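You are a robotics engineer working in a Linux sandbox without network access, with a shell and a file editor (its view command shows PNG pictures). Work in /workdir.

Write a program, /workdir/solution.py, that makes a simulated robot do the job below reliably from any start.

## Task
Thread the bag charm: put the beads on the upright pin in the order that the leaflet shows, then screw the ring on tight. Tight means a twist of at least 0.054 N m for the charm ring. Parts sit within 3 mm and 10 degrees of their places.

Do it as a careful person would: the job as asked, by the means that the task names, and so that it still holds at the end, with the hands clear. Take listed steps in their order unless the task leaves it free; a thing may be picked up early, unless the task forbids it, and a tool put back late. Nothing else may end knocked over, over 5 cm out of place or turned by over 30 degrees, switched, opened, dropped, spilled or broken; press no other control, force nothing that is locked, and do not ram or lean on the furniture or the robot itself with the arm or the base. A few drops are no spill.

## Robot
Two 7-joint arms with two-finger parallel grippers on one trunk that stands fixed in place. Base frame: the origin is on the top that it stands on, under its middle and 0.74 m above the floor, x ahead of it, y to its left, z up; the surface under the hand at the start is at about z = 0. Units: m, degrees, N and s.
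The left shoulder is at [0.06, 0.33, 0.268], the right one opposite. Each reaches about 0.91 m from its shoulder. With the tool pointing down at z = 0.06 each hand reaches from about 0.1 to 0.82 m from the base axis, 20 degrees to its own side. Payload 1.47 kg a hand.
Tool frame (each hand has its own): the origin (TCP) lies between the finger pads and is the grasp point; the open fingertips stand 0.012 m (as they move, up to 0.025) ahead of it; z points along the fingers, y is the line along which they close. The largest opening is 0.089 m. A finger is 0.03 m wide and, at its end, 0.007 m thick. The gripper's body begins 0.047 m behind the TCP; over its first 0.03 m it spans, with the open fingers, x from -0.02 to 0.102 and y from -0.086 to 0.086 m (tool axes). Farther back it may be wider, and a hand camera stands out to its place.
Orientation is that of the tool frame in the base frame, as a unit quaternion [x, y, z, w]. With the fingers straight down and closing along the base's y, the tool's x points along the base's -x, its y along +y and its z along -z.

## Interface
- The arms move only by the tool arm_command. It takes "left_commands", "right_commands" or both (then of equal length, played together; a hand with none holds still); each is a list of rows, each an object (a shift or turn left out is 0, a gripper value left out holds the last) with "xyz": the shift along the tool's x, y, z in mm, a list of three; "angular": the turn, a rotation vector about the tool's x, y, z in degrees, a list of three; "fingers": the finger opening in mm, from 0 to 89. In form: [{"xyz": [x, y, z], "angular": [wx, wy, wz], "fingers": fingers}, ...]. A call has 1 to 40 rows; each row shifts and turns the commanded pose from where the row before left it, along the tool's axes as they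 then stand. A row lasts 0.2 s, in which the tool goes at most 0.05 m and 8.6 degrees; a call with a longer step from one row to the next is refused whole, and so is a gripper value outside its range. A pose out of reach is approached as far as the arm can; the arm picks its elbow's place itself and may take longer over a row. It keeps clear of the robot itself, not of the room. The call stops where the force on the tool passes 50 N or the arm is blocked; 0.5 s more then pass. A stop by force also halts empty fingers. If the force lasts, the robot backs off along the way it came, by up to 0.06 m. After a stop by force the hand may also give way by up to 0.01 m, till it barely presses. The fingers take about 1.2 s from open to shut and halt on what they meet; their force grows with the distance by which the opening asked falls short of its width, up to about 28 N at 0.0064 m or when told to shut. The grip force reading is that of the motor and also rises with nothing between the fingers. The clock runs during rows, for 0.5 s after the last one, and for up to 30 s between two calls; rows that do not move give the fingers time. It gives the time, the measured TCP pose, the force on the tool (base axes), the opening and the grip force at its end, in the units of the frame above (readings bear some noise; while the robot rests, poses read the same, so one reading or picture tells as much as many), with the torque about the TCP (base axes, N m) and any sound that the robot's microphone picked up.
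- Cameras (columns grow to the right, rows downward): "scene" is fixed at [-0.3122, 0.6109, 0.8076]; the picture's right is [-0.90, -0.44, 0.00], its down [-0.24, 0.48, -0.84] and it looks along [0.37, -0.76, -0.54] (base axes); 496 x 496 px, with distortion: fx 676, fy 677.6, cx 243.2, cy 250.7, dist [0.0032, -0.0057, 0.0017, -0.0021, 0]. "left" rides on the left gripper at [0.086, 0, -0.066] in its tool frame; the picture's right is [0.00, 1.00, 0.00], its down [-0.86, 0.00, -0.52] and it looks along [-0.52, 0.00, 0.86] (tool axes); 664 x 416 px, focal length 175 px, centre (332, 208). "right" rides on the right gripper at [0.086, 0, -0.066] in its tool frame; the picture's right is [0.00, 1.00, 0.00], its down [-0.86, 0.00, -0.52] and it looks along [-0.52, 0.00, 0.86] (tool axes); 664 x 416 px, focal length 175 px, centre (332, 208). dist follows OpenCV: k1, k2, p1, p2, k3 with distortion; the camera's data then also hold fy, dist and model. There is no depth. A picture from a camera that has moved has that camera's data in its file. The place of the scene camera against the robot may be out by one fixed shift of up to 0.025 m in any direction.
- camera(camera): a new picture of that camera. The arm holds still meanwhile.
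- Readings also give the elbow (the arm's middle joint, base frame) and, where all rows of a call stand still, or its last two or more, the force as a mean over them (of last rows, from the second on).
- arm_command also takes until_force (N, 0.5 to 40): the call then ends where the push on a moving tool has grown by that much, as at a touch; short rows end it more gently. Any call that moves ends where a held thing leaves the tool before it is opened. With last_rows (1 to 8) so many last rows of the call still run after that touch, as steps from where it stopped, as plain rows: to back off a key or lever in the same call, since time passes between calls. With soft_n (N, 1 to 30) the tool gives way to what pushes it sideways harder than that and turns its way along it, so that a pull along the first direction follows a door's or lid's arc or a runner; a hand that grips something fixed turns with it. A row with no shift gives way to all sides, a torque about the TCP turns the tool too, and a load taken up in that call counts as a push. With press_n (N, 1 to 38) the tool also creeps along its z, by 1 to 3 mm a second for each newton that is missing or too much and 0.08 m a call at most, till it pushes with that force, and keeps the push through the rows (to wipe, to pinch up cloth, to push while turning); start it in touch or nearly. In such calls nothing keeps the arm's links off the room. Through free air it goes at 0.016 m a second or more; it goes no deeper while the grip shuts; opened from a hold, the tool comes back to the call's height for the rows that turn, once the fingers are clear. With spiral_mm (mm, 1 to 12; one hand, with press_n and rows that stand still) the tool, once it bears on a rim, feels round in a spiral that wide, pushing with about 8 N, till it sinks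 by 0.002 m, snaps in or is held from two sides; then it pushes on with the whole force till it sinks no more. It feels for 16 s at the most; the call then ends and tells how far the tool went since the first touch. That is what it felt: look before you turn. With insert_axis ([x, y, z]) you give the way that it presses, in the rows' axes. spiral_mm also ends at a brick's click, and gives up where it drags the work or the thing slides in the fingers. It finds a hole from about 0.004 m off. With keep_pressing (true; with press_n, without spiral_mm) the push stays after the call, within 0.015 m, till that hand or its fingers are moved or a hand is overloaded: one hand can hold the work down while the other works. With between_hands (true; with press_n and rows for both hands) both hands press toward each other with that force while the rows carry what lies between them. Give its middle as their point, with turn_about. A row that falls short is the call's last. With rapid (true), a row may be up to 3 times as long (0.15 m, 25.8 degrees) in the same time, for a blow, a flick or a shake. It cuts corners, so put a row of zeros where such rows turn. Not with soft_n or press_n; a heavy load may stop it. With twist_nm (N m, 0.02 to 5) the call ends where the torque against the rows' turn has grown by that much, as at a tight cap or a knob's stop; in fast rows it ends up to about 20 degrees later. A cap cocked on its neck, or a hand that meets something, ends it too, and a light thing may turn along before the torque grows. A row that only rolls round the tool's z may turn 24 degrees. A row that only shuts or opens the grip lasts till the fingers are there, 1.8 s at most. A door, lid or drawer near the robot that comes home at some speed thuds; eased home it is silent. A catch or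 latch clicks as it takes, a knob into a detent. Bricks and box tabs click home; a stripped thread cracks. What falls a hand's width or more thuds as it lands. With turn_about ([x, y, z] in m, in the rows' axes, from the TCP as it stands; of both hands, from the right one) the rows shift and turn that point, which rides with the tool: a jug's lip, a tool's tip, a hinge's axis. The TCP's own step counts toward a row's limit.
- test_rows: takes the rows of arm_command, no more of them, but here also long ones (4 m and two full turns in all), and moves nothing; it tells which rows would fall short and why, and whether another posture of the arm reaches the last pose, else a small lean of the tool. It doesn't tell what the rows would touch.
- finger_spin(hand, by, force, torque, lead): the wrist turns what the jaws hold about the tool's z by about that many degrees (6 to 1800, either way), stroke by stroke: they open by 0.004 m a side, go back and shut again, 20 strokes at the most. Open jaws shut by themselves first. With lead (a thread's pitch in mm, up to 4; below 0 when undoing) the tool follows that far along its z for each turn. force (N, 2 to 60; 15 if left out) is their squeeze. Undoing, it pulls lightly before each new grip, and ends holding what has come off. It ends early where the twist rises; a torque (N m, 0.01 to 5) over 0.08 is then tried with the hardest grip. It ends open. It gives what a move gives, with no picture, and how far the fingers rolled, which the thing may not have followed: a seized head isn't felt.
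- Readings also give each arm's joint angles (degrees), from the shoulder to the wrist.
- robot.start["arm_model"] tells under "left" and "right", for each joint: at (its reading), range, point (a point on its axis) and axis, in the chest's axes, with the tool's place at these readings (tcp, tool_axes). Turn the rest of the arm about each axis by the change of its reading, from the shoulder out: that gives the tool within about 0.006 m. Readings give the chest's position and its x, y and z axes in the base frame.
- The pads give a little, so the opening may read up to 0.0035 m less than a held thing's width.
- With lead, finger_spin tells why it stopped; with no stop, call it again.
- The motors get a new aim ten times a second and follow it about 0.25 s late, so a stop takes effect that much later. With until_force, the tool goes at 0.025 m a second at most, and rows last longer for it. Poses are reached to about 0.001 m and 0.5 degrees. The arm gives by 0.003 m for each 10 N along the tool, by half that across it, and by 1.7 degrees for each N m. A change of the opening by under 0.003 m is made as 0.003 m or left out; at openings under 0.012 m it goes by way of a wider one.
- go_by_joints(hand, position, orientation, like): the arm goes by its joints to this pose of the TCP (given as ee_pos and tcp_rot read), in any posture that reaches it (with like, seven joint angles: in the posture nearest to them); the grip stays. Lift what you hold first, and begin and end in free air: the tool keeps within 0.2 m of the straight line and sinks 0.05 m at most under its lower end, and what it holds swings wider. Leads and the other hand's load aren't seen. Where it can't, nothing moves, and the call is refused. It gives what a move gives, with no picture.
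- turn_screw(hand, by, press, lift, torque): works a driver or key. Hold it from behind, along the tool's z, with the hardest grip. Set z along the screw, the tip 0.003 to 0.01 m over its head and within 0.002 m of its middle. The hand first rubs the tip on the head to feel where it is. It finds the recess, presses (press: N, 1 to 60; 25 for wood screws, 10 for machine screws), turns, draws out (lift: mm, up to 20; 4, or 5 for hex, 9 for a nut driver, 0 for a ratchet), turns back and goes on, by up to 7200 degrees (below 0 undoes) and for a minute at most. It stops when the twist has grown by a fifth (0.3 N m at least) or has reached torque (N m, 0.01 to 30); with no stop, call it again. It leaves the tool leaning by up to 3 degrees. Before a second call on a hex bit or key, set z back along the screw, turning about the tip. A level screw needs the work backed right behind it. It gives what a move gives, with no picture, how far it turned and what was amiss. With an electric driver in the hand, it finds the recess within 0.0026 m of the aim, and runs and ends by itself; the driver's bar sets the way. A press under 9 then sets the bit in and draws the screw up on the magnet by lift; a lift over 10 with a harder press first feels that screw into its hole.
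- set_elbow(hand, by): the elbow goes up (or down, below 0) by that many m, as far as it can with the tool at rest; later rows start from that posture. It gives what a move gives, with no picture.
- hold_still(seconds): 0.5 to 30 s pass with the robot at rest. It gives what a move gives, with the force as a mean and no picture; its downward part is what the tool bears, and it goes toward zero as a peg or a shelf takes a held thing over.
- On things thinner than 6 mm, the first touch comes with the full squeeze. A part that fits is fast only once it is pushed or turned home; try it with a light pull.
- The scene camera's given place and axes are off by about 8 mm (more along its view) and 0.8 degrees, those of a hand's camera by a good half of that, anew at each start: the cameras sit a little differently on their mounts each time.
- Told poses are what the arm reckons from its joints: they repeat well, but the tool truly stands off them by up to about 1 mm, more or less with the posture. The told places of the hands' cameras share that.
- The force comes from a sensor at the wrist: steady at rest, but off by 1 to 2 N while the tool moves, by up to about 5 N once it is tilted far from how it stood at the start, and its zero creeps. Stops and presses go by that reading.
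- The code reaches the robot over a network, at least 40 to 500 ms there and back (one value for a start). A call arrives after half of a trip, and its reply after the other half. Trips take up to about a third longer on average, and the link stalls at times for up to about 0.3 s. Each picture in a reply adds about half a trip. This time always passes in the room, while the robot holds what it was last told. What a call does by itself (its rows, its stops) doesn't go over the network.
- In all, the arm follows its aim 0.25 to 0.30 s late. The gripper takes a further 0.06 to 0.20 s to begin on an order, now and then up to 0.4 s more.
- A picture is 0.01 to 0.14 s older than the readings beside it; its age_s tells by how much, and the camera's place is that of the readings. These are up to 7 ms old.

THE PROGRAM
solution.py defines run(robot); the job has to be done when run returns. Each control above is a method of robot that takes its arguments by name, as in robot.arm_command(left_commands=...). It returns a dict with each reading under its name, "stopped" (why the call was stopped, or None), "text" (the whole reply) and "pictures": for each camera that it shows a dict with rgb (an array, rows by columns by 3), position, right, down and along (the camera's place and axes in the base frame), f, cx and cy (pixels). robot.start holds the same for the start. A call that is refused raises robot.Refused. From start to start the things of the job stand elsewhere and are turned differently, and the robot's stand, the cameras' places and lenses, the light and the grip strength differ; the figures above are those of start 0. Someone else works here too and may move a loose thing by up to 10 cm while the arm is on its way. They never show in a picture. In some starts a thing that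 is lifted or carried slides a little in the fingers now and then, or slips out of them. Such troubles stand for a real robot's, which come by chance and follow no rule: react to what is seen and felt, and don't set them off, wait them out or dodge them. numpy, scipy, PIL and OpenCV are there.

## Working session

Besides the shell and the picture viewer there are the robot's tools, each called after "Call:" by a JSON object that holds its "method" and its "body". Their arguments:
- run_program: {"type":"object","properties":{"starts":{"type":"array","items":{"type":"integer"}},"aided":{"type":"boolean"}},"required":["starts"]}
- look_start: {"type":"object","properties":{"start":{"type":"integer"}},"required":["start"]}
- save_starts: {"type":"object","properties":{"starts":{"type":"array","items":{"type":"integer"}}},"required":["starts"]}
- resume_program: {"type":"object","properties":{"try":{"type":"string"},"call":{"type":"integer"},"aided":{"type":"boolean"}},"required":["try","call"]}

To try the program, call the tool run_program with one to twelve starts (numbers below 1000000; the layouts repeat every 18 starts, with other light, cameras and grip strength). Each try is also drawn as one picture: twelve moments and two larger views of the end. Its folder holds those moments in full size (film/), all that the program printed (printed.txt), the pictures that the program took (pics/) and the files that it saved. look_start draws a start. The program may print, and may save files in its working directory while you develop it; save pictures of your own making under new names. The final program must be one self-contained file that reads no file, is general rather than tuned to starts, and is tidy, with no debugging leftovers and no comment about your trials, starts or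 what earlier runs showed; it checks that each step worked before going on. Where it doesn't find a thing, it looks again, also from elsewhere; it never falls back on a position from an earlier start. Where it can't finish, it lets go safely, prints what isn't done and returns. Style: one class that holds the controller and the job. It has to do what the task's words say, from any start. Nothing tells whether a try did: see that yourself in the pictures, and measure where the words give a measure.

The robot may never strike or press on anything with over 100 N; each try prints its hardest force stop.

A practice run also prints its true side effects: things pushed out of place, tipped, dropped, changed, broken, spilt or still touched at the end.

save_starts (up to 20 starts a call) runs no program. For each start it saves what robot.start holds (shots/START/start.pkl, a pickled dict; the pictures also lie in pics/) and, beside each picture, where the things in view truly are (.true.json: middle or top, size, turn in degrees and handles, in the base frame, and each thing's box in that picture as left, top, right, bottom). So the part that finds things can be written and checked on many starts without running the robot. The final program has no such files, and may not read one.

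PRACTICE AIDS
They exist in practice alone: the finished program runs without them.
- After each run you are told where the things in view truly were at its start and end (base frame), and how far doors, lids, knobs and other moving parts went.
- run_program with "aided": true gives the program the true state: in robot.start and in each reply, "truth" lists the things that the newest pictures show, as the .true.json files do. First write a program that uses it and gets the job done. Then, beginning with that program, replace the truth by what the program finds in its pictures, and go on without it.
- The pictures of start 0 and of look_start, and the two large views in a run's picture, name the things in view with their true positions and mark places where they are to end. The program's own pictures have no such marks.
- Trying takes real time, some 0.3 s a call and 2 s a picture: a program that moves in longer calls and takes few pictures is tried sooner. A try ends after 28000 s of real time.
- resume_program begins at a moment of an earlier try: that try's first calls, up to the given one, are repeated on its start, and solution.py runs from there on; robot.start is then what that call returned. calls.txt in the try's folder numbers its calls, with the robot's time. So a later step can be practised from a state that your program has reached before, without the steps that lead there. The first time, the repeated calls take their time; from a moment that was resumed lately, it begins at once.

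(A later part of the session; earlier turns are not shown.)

```bash
cd /workdir && ls && wc -l src/*.py && ls dev && ls runs 2>/dev/null | tail -5; nproc
```

```text
dev
pics
runs
shots
solution.py
src
start0
summ.py
  107 src/a_head.py
  380 src/b_plan.py
  441 src/c_see.py
  575 src/d_job.py
    8 src/z_run.py
 1511 total
base.py
blocked.py
build.sh
cropeval.py
crops.py
drops.py
e1.py
e10.py
e11.py
e12.py
e2.py
e3.py
e4.py
e5.py
e6.py
e7.py
e8.py
e9.py
ed.py
evalparts.py
fake.py
fallen.py
fitbody.py
held.py
heldeval.py
heldset.py
hooks_aided.py
inhand.py
lib.py
looks.py
mast.py
mont.py
moved.py
passed.py
picks.sh
refused.py
routes.py
spy.py
strips.py
t.sh
t1.py
table.py
tr.sh
viz.py
why.py
why2.py
023_start13
024_start11
024_start14
024_start15
024_start7
2
```

```bash
cd /workdir && cat src/a_head.py
```

```text
"""Thread the bag charm: beads onto the pin in the leaflet's order, then screw the ring on.

Parts are taken with the hand leaning by 45 degrees, between the lowest corners of the
fingertips (the "toe"). The hand's camera then looks straight down on what is held, and
the hand can follow a bead all the way down the pin. Lengths are in m, angles in degrees.
"""
import contextlib
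import itertools

import cv2
import numpy as np
from scipy import ndimage, optimize
from scipy.spatial import cKDTree
from scipy.spatial.transform import Rotation

HANDS = ("left", "right")
OTHER = {"left": "right", "right": "left"}
UP = np.array([0.0, 0.0, 1.0])

# The hand.
LEAN = 45.0
TOE = np.array([-0.015, 0.0, 0.0245])
TOE_LIFT = 0.001
NARROW, OPENING, WIDEST = 0.021, 0.026, 0.088
LEANS = np.array([-20, -12, -6, 0, 10, 20, 32, LEAN, 53, 60, 66])
TRAVEL_Z, SURVEY_Z = 0.19, 0.32

# The arm as balls (link, x, y, z from the shoulder, radius) in its folded posture.
FOLDED = np.array([0, 0, 0, 180, 0, 0, 0.0])
ARM_BALLS = np.array([
    (1, -0.01, 0.09, 0.0, 0.052), (1, -0.01, 0.07, 0.06, 0.052), (1, -0.01, 0.03, 0.12, 0.052),
    (2, 0.0, 0.0, 0.18, 0.05), (2, 0.02, 0.0, 0.24, 0.05), (2, 0.052, 0.0, 0.293, 0.058),
    (3, 0.052, -0.06, 0.293, 0.05), (3, 0.09, -0.055, 0.24, 0.05), (3, 0.12, -0.02, 0.17, 0.05),
    (4, 0.13, 0.0, 0.1, 0.045), (4, 0.13, 0.045, 0.03, 0.045), (4, 0.13, 0.05, -0.05, 0.045),
    (5, 0.13, -0.005, -0.05, 0.048), (5, 0.206, 0.0, -0.04, 0.046), (5, 0.206, 0.0, -0.1, 0.042)])
PEDESTAL_BALLS = 5

# The robot refuses to move nearer than this to its own body.
BODY_MARGIN = 0.0115

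# The parts: width and height.
SIZE = {"gold": (0.014, 0.008), "ring": (0.014, 0.033), "pink": (0.013, 0.013),
        "yellow": (0.013, 0.013), "teal": (0.016, 0.014), "white": (0.016, 0.014),
        "purple": (0.016, 0.014), "red": (0.016, 0.014), "black": (0.016, 0.014)}
HOLE = 0.0045
HUES = {"red": 357, "gold": 41, "yellow": 52, "teal": 186, "purple": 266, "pink": 335}
SQUARE = ("pink", "yellow")
ROUND = ("teal", "white", "purple", "red", "black")
LOOP_Z, LOOP_OPENING, LOOP_GRIP = 0.156, 0.034, np.array([0.0, 0.0, 0.0185])
LOOP_WIDTH, LOOP_WIRE = 0.0213, 0.0036
FIRST_TURN = 35.0
SNUG, TIGHT = 0.04, 0.1

# The station, about the pin: x along the mats, y towards the leaflet.
MAT_TOP, BLOCK_TOP, COLLAR_TOP, PIN_TOP = 0.006, 0.03, 0.033, 0.14
BLOCK = (0.0, 0.0, 0.032, 0.023)
MATS = ((-0.125, -0.02, 0.045, 0.07), (0.125, -0.02, 0.045, 0.07))
PEGS = np.array([(x + dx, y + dy, MAT_TOP + 0.004) for x, y, _, _ in MATS
                 for dx in (-0.025, 0.025) for dy in (-0.05, 0.0, 0.05)])
OTHER_LEAFLETS, BACK_LIMIT = 0.19, 0.44

# The leaflet's face, from the middle of its lower edge: its size and the lines between its panels.
LEAFLET_TOP, LEAFLET_WIDTH, LEAFLET_SLOPE = 0.265, 0.43, 60.0
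COLUMNS = np.linspace(-0.202, 0.202, 5)
ROWS = np.linspace(0.2725, 0.012, 4)
BEAD_PANELS = range(1, 9)

# Parts are sought on a level this far over their feet; fine strips are sampled in these steps.
MAP_LIFT, STRIP_STEP = 0.007, 0.0002
GLARE = 200

# An upright bead's hole is sure to show within the first range, and a tilt can be told within the second.
CLOSE_RANGE, FAIR_RANGE = 0.22, 0.3

# What it adds to a route's cost if a part has to be set down elsewhere first.
DETOUR = 6.0


class CharmThreader:
    """The controller and the job."""

    def __init__(self, robot):
        self.robot = robot
        self.now = dict(robot.start)
        self.random = np.random.default_rng(0)
        self.arm, self.mount = {}, {}
        for hand in HANDS:
            self.load_arm(hand)
            self.calibrate(hand)
        self.hand = HANDS[0]
        self.held = None
        self.threaders = HANDS
        self.refused = {hand: [] for hand in HANDS}
        self.station = None
        self.leaflet = None
        self.needed = []
        self.parts = []
        self.waiting = []
        self.lookouts = []
        self.lost_at = None
        self.unseen = []
        self.stack_top = COLLAR_TOP

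    @property
    def pin(self):
        """The pin's tip, in the middle of its play."""
        return np.r_[self.station[:2], PIN_TOP]
```

```bash
cd /workdir && cat src/b_plan.py
```

```text
    # ------------------------------------------------------------------ geometry

    @staticmethod
    def level(heading):
        """The level unit vector with this heading."""
        turn = np.radians(heading)
        return np.stack([np.cos(turn), np.sin(turn), 0 * turn], -1)

    @staticmethod
    def bearing(vector):
        return np.degrees(np.arctan2(vector[..., 1], vector[..., 0]))

    @staticmethod
    def wrap(angle, period=360.0):
        return (angle + period / 2) % period - period / 2

    def stance(self, point, heading, lean=LEAN, held=TOE):
        """The tool pose that has the tool's point `held` at `point`, leaning towards `heading`."""
        ahead, c, s = self.level(heading), np.cos(np.radians(lean)), np.sin(np.radians(lean))
        x, z = c * ahead + s * UP, s * ahead - c * UP
        axes = np.column_stack([x, np.cross(z, x), z])
        return point - axes @ held, axes

    @staticmethod
    def finger_reach(opening):
        """How far the fingertips stand ahead of the TCP; they swing on 55 mm links."""
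        return np.sqrt(0.055 ** 2 - (opening / 2 - 0.009) ** 2) - 0.0305

    # ------------------------------------------------------------------ kinematics

    def load_arm(self, hand):
        """Restate the robot's arm model for the folded posture."""
        model, chest = self.robot.start["arm_model"][hand], np.array(self.now["chest position"])
        axes = np.array(model["axis"])
        arm = self.arm[hand] = {
            "at": np.array(model["at"]), "range": np.array(model["range"]),
            "point": np.array(model["point"]) + chest,
            "axis": axes / np.linalg.norm(axes, axis=1, keepdims=True),
            "tcp": np.array(model["tcp"]) + chest, "tool": np.array(model["tool_axes"]).T}
        folded = self.forward(hand, FOLDED[None])
        arm.update({key: folded[key][0] for key in ("point", "axis", "tcp", "tool")}, at=FOLDED)

    def forward(self, hand, joints):
        """Joint places and axes, link turns and the tool pose, for each row of joint angles."""
        arm, count = self.arm[hand], len(joints)
        turn, shift = np.tile(np.eye(3), (count, 1, 1)), np.zeros((count, 3))
        points, axes, turns = [], [], []
        for point, axis, angle in zip(arm["point"], arm["axis"], np.radians(joints - arm["at"]).T):
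            points.append(turn @ point + shift)
            axes.append(turn @ axis)
            cross, angle = np.cross(np.eye(3), axis), angle[:, None, None]
            turn = turn @ (np.eye(3) + np.sin(angle) * cross + (1 - np.cos(angle)) * (cross @ cross))
            shift = points[-1] - turn @ point
            turns.append(turn)
        return {"point": np.stack(points, 1), "axis": np.stack(axes, 1), "turn": np.stack(turns, 1),
                "tcp": turn @ arm["tcp"] + shift, "tool": turn @ arm["tool"]}

    def inverse(self, hand, joints, places, tools, steps):
        """Move each row of joint angles to its tool pose; also tells which rows got there."""
        low, high = self.arm[hand]["range"].T
        for _ in range(steps):
            state = self.forward(hand, joints)
            twist = Rotation.from_matrix(tools @ state["tool"].transpose(0, 2, 1)).as_rotvec()
            error = np.hstack([places - state["tcp"], 0.25 * twist])
            lever = state["tcp"][:, None] - state["point"]
            effect = np.concatenate([np.cross(state["axis"], lever), 0.25 * state["axis"]], 2)
            normal = effect.transpose(0, 2, 1) @ effect + 1e-4 * np.eye(6)
            step = np.degrees(effect @ np.linalg.solve(normal, error[..., None]))[..., 0]
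            step /= np.maximum(1, np.abs(step).max(1, keepdims=True) / 20)
            joints = np.clip(joints + step, low, high)
        return joints, np.linalg.norm(error, axis=1) < 0.002

    # ------------------------------------------------------------------ clearance

    def hand_balls(self, opening):
        """The hand as balls (x, y, z in the tool's axes, radius); the fingers' come last."""
        half, tip = opening / 2, self.finger_reach(opening)
        balls = [(0, 0, -0.16, 0.042), (0, 0, -0.12, 0.047), (0.065, 0, -0.1, 0.018),
                 (-0.045, 0, -0.1, 0.022), (-0.045, 0, -0.125, 0.022)]
        for side in (1, -1):
            balls += [(0.089, side * 0.008, -0.071, 0.02), (0, side * 0.03, -0.09, 0.035),
                      (0, side * (half / 2 + 0.036), -0.062, 0.021), (0, side * (half + 0.018), tip - 0.064, 0.02)]
        for side in (1, -1):
            balls += [(x, side * (half + radius), tip - back, radius)
                      for back, radius in ((0.003, 0.0038), (0.01, 0.004), (0.018, 0.0045),
                                           (0.028, 0.006), (0.04, 0.008))
                      for x in np.linspace(radius - 0.016, 0.016 - radius, 4)]
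        return np.array(balls)

    def body(self, hand, joints, opening):
        """Centres and radii of the balls of arm and hand, for each row of joint angles."""
        arm, state, balls = self.arm[hand], self.forward(hand, joints), self.hand_balls(opening)
        link = ARM_BALLS[:, 0].astype(int)
        local = ARM_BALLS[:, 1:4] + arm["point"][0] - arm["point"][link]
        links = state["point"][:, link] + np.einsum("nkij,kj->nki", state["turn"][:, link], local)
        tool = state["tcp"][:, None] + balls[:, :3] @ state["tool"].transpose(0, 2, 1)
        return np.concatenate([links, tool], 1), np.r_[ARM_BALLS[:, 4], balls[:, 3]]

    def robot_posts(self):
        """The pedestals, the shoulders and the mast, as upright cylinders (x, y, radius, bottom, top)."""
        shapes = [(0.018, 0.062, 0.036, 0.1), (0.0, 0.048, 0.1, 0.2), (0.0, 0.053, 0.2, 0.33)]
        return np.array([(arm["point"][0, 0] + ahead, arm["point"][0, 1], *shape)
                         for ahead, *shape in shapes for arm in self.arm.values()]
                        + [(0.0, 0.0, 0.045, 0.0, 1.5), (0.0, 0.0, 0.07, 0.0, 0.1)])

    def pin_posts(self):
        return np.array([(*self.pin[:2], radius, 0.0, top) for radius, top in ((0.008, self.stack_top), (0.003, PIN_TOP))])

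    @staticmethod
    def middle_height(kind, tilt=0):
        """How high over the ground a part has its middle; for the ring, that of its nut."""
        return SIZE[kind][0] / 2 if tilt else 0.005 if kind == "ring" else SIZE[kind][1] / 2

    def part_posts(self, part):
        (x, y, z), (width, height) = part["at"], SIZE[part["kind"]]
        if part["kind"] != "ring":
            radius = 0.0095 if part["kind"] in SQUARE else 0.0085
            return np.array([(x, y, radius, -1, z + (width if part["tilt"] else height))])
        loop = part["at"] + 0.0165 * self.level(part["yaw"]) * (part["tilt"] > 0)
        return np.array([(x, y, 0.0085, -1, z + width), (*loop[:2], 0.012, -1, z + (width if part["tilt"] else height))])

    def posts(self, but=None):
        """The job's things as upright cylinders. Mats, block and the part `but` only mark known ground."""
        ground = [(x, y, 0.06, -1, -1) for x, y, _ in self.placed(np.array(MATS + (BLOCK,))[:, :3], self.station)[0]]
        parts = [self.part_posts(part) - [0, 0, 0, 0, part is but] for part in self.parts]
        return np.vstack([self.pin_posts(), ground, *parts])

    def box_distance(self, points, box, top):
        """Distance to a box of the station; below zero inside it."""
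        local = (points - self.pin) @ self.level(self.station[2] + np.array([0, 90])).T
        out = np.concatenate([np.abs(local - box[:2]) - box[2:], points[..., 2:] - top], -1)
        return np.linalg.norm(np.maximum(out, 0), axis=-1) + np.minimum(out.max(-1), 0)

    @staticmethod
    def corner_distance(one, other):
        """Distance to a solid, from those to two of its faces that meet at a right angle."""
        return np.where((one > 0) & (other > 0), np.hypot(one, other), np.maximum(one, other))

    def post_distance(self, points, posts):
        """Distance from each point to each post, and its level part."""
        x, y, z = (points[..., i, None] for i in range(3))
        out = np.hypot(x - posts[:, 0], y - posts[:, 1]) - posts[:, 2]
        return self.corner_distance(out, np.maximum(posts[:, 3] - z, z - posts[:, 4])), out

    def leaflet_distance(self, points, frame, width=LEAFLET_WIDTH):
        """Distance to a leaflet with this frame, and to all that stands behind it."""
        slope, offsets = np.radians(LEAFLET_SLOPE), points - [frame[0], frame[1], 0]
        normal = np.cos(slope) * UP - np.sin(slope) * self.level(frame[2] + 90)
        out = np.maximum(offsets @ normal, points[..., 2] - LEAFLET_TOP)
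        return self.corner_distance(out, np.abs(offsets @ self.level(frame[2])) - width / 2)

    def room_distance(self, centres, radii, but):
        """Distance from the centres to the room. Away from the known things it counts as tall."""
        z, (robot, beside) = centres[..., 2], self.post_distance(centres, self.robot_posts())
        robot = robot.min(-1) - BODY_MARGIN * (radii > 0.01)
        if self.leaflet is None:
            return np.minimum(robot, z - LEAFLET_TOP - 0.015)
        things, out = self.post_distance(centres, self.posts(but))
        away = np.minimum(beside.min(-1), out.min(-1))
        floor = np.clip(0.7 * (away - 0.1), np.where(radii > 0.01, 0.0, -1.0), LEAFLET_TOP)
        back = self.level(self.station[2] + 90)
        room = np.minimum.reduce([things.min(-1), z - floor, BACK_LIMIT - (centres - self.pin) @ back,
                                  self.box_distance(centres, BLOCK, BLOCK_TOP),
                                  self.leaflet_distance(centres, self.leaflet) - 0.002 - radii / 10,
                                  self.leaflet_distance(centres, self.station + OTHER_LEAFLETS * back, np.inf)])
        return np.minimum(robot, room + (but["leeway"] if but else 0.0) * np.where(radii > 0.01, 0.5, 1.0))

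    def gaps(self, hand, joints, opening, but=None, keep_off=None):
        """Each ball's gap to the nearest obstacle, for each row of joint angles; and the balls' radii."""
        centres, radii = self.body(hand, joints, opening)
        distance = self.room_distance(centres, radii, but)
        distance[:, :PEDESTAL_BALLS - 1] = 1.0
        far = len(ARM_BALLS) - 4
        own = np.linalg.norm(centres[:, far:, None] - centres[:, None, :PEDESTAL_BALLS], axis=3)
        distance[:, far:] = np.minimum(distance[:, far:], (own - radii[:PEDESTAL_BALLS]).min(2) - 0.02)
        if keep_off is not None:
            distance = np.minimum(distance, keep_off.query(centres)[0] - 0.05)
        return distance - radii, radii

    # ------------------------------------------------------------------ planning

    def postures(self, hand, routes):
        """Many ways to follow the routes: the route's number and the joint angles at its poses."""
        arm, seeds = self.arm[hand], max(12, 300 // len(routes))
        number = np.repeat(np.arange(len(routes)), seeds)
        places = np.array([[pose[0] for pose in route["poses"]] for route in routes])[number]
        tools = np.array([[pose[1] for pose in route["poses"]] for route in routes])[number]
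        sense = np.sign(arm["axis"][0, 2])
        outward = self.bearing(places[:, 0] - 0.25 * tools[:, 0, :, 2] - arm["point"][0])
        swivel = self.random.uniform(-110, 110, len(number))
        roll = outward - self.bearing(tools[:, 0, :, 0]) + self.random.uniform(-40, 40, len(number))
        joints = np.tile([0, 0, 0, 120, 0, 70, 0.0], (len(number), 1))
        joints[:, [0, 2, 6]] = sense * self.wrap(np.column_stack([outward + swivel, -swivel, roll]))
        joints[:, 1] = self.random.uniform(-50, 50, len(number))
        joints[::seeds] = self.now[hand + "_joint angles"]
        good, path = np.ones(len(number), bool), []
        for i in range(places.shape[1]):
            joints, there = self.inverse(hand, joints, places[:, i], tools[:, i], 8 if i else 25)
            good &= there
            path.append(joints)
        return number[good], np.stack(path, 1)[good]

    def plans(self, hand, routes, opening, but=None, keep_off=None):
        """The best ways in which this hand can get to a route and follow it, each with its cost."""
        number, path = self.postures(hand, routes)
        if not len(number):
            return []
        start, (low, high) = np.array(self.now[hand + "_joint angles"]), self.arm[hand]["range"].T
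        free = np.divide(*self.gaps(hand, path.reshape(-1, 7), opening, but, keep_off))
        free = free.reshape(*path.shape[:2], -1).min(1)
        slack = np.minimum(path - low, high - path)
        slack[..., 3] = np.minimum(slack[..., 3], (path[..., 3] - 25) / 2)
        elbow = self.forward(hand, path[:, 0])["point"][:, 3, 2] - self.arm[hand]["point"][0, 2]
        cost = (np.exp(-5 * free).sum(1) + np.exp(-slack.min(1) / 6).sum(1)
                + 30 * (0.3 - elbow) ** 2 + (path[:, 0, 2] / 200) ** 2
                + 0.002 * np.abs(np.diff(path, axis=1))[..., :6].max(2, initial=0).sum(1)
                + 0.002 * np.abs(path[:, 0] - start).max(1)
                + sum(6 * np.exp(-np.abs(path[:, 0] - joints).max(1) / 25) for joints in self.refused[hand])
                + np.array([route["cost"] for route in routes])[number])
        found, misses = [], np.zeros(len(routes))
        for i in np.argsort(cost):
            if free[i].min() > 0 and misses[number[i]] < 4 and len(found) < 3:
                way = self.way(hand, path[i, 0], but)
                if way is None:
                    misses[number[i]] += 1
                else:
                    found.append({"hand": hand, "route": routes[number[i]], "cost": cost[i], "way": way, "path": path[i]})
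        return found

    def way(self, hand, goal, but):
        """Joint angles from the present ones to the goal, with a clear straight way between them."""
        start = np.array(self.now[hand + "_joint angles"])
        state = self.forward(hand, np.array([(start + goal) / 2, goal]).repeat(2, axis=0))
        raised, _ = self.inverse(hand, np.array([(start + goal) / 2, goal]).repeat(2, axis=0),
                                 state["tcp"] + np.outer([0.08, 0.18] * 2, UP), state["tool"], 10)
        for way in [[start, goal]] + [[start, via, goal] for via in raised]:
            gaps, _ = self.gaps(hand, self.between(way, 2), self.now[hand + "_grip_width"], but)
            if (gaps >= np.minimum(0.02, np.minimum(gaps[0], gaps[-1]) - 0.004)).all():
                return way
        return None

    @staticmethod
    def between(way, step):
        """The way's joint angles, at most `step` degrees apart."""
        return np.vstack([way[0]] + [np.linspace(a, b, 2 + int(np.abs(b - a).max() / step))[1:]
                                     for a, b in zip(way, way[1:])])

    def go_to(self, hands, routes, opening, but=None):
        """Bring the best-placed hand to the first pose of the best route, and return that route."""
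        balls = self.hand_balls(opening)
        routes = [route for route in sorted(routes, key=lambda route: route["cost"]) if all(
            (self.room_distance(place + balls[:, :3] @ tool.T, balls[:, 3], but) > balls[:, 3]).all()
            for place, tool in route["poses"])]
        for _ in range(4):
            plans, refusals = [], sum(map(len, self.refused.values()))
            for first in range(0, len(routes), 48):
                if all(plan["cost"] > routes[first]["cost"] + 1 for plan in plans):
                    plans += [plan for hand in hands
                              for plan in self.plans(hand, routes[first:first + 48], opening, but)]
            for plan in sorted(plans, key=lambda p: p["cost"] + 0.2 * (p["hand"] != self.hand)):
                if self.make_way(plan) and self.swing(plan["hand"], plan["way"]):
                    self.hand = plan["hand"]
                    if not self.held and abs(self.reading("grip_width") - opening) > 0.003:
                        self.fingers(opening)
                    return plan["route"]
            if refusals == sum(map(len, self.refused.values())):
                break
        return None

    def make_way(self, plan):
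        """Take the idle arm out of the space that the plan sweeps, and from over the pin."""
        idle = OTHER[plan["hand"]]
        centres, radii = self.body(plan["hand"], np.vstack([self.between(plan["way"], 12), plan["path"]]), OPENING)
        over_pin = self.pin * [1, 1, 0] + np.outer(np.arange(0.15, 0.6, 0.03), UP)
        taken = cKDTree(np.vstack([centres[:, radii > 0.015].reshape(-1, 3), over_pin]))
        opening = self.now[idle + "_grip_width"]
        centres, radii = self.body(idle, np.array([self.now[idle + "_joint angles"]]), opening)
        if (taken.query(centres[0])[0] - radii).min() > 0.07:
            return True
        shoulder = self.arm[idle]["point"][0]
        heading = self.bearing(self.pose(idle)[1][:, 0])
        routes = [{"cost": 0.0, "poses": [self.stance(
            shoulder + out * self.level(np.sign(shoulder[1]) * side) + 0.06 * UP, heading + turn, lean)]}
            for out in (0.3, 0.42) for side in (-40, 0, 40, 80, 110)
            for turn in (-40, 0, 40) for lean in (10, LEAN)]
        return any(self.swing(idle, away["way"])
                   for away in self.plans(idle, routes, opening, keep_off=taken))

    # ------------------------------------------------------------------ motion

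    def pose(self, hand=None):
        hand = hand or self.hand
        return np.array(self.now[hand + "_ee_pos"]), Rotation.from_quat(self.now[hand + "_tcp_rot"]).as_matrix()

    def where(self, held=TOE):
        """Where a point of the working hand is."""
        place, tool = self.pose()
        return place + tool @ held

    def heading(self):
        return self.bearing(self.pose()[1][:, 1]) + 90

    def reading(self, name):
        return np.array(self.now[f"{self.hand}_{name}"])

    def take_in(self, reply):
        """Keep a move's readings; True unless something stopped it. A part that slips away interrupts the work."""
        self.now.update(reply)
        if self.held and not self.grips(self.held["width"]):
            raise InterruptedError("the part has slipped out of the fingers")
        return not reply["stopped"]

    def swing(self, hand, way):
        """Go by the joints, in hops short enough to stay on the way that was checked; True if the arm got there."""
        if np.abs(way[0] - self.now[hand + "_joint angles"]).max() > 2:
            return False
        hops = self.between(way, 70)[1:]
        state = self.forward(hand, hops)
        try:
            there = all(self.take_in(self.robot.go_by_joints(
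                hand=hand, position=place.tolist(), orientation=Rotation.from_matrix(tool).as_quat().tolist(),
                like=like.tolist())) for like, place, tool in zip(hops, state["tcp"], state["tool"]))
        except self.robot.Refused:
            there = False
        if not there:
            self.refused[hand].append(way[-1])
        return there

    def command(self, rows, **options):
        """Play rows with the working hand; True unless something stopped them."""
        return all(self.take_in(self.robot.arm_command(**{self.hand + "_commands": rows[first:first + 40]}, **options))
                   for first in range(0, len(rows), 40))

    def move(self, *poses, step=0.02, **options):
        """Go through the poses in straight lines; True if the hand got to the last."""
        rows, (place, tool) = [], self.pose()
        for goal, goal_tool in poses:
            shift, twist = goal - place, Rotation.from_matrix(tool.T @ goal_tool).as_rotvec()
            count = 1 + int(max(np.linalg.norm(shift) / step, np.degrees(np.linalg.norm(twist)) / 6))
            for i in range(count):
                axes = tool @ Rotation.from_rotvec(twist * i / count).as_matrix()
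                rows.append({"xyz": (1000 * shift @ axes / count).tolist(),
                             "angular": (np.degrees(twist) / count).tolist()})
            place, tool = goal, goal_tool
        return self.command(rows, **options) and np.linalg.norm(self.pose()[0] - place) < 0.003

    def shift(self, by, **options):
        place, tool = self.pose()
        return self.move((place + by, tool), **options)

    def feel_down(self, depth, step=0.001):
        """Lower the hand gently; True if it met something."""
        self.shift(-depth * UP, step=step, until_force=3)
        return bool(self.now["stopped"])

    def settle(self, place, tool, side):
        """Come onto a pose from one side, more exactly than one move does; gives the level error."""
        for _ in range(3):
            self.move((place + 0.002 * side, tool), (place, tool), step=0.0015)
            error = np.linalg.norm((self.pose()[0] - place)[:2])
            if error < 0.0005:
                break
        return error

    def rise(self, height=TRAVEL_Z):
        if self.where()[2] < height - 0.003:
            self.shift((height - self.where()[2]) * UP)

    def fingers(self, opening):
        self.command([{"fingers": 1000 * opening}])
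        return float(self.reading("grip_width"))

    def grips(self, width):
        """True if the fingers have halted on a thing of this width."""
        return -0.003 < self.reading("grip_width") - width < 0.0012

    def release(self):
        self.held = None
        self.fingers(OPENING)
```

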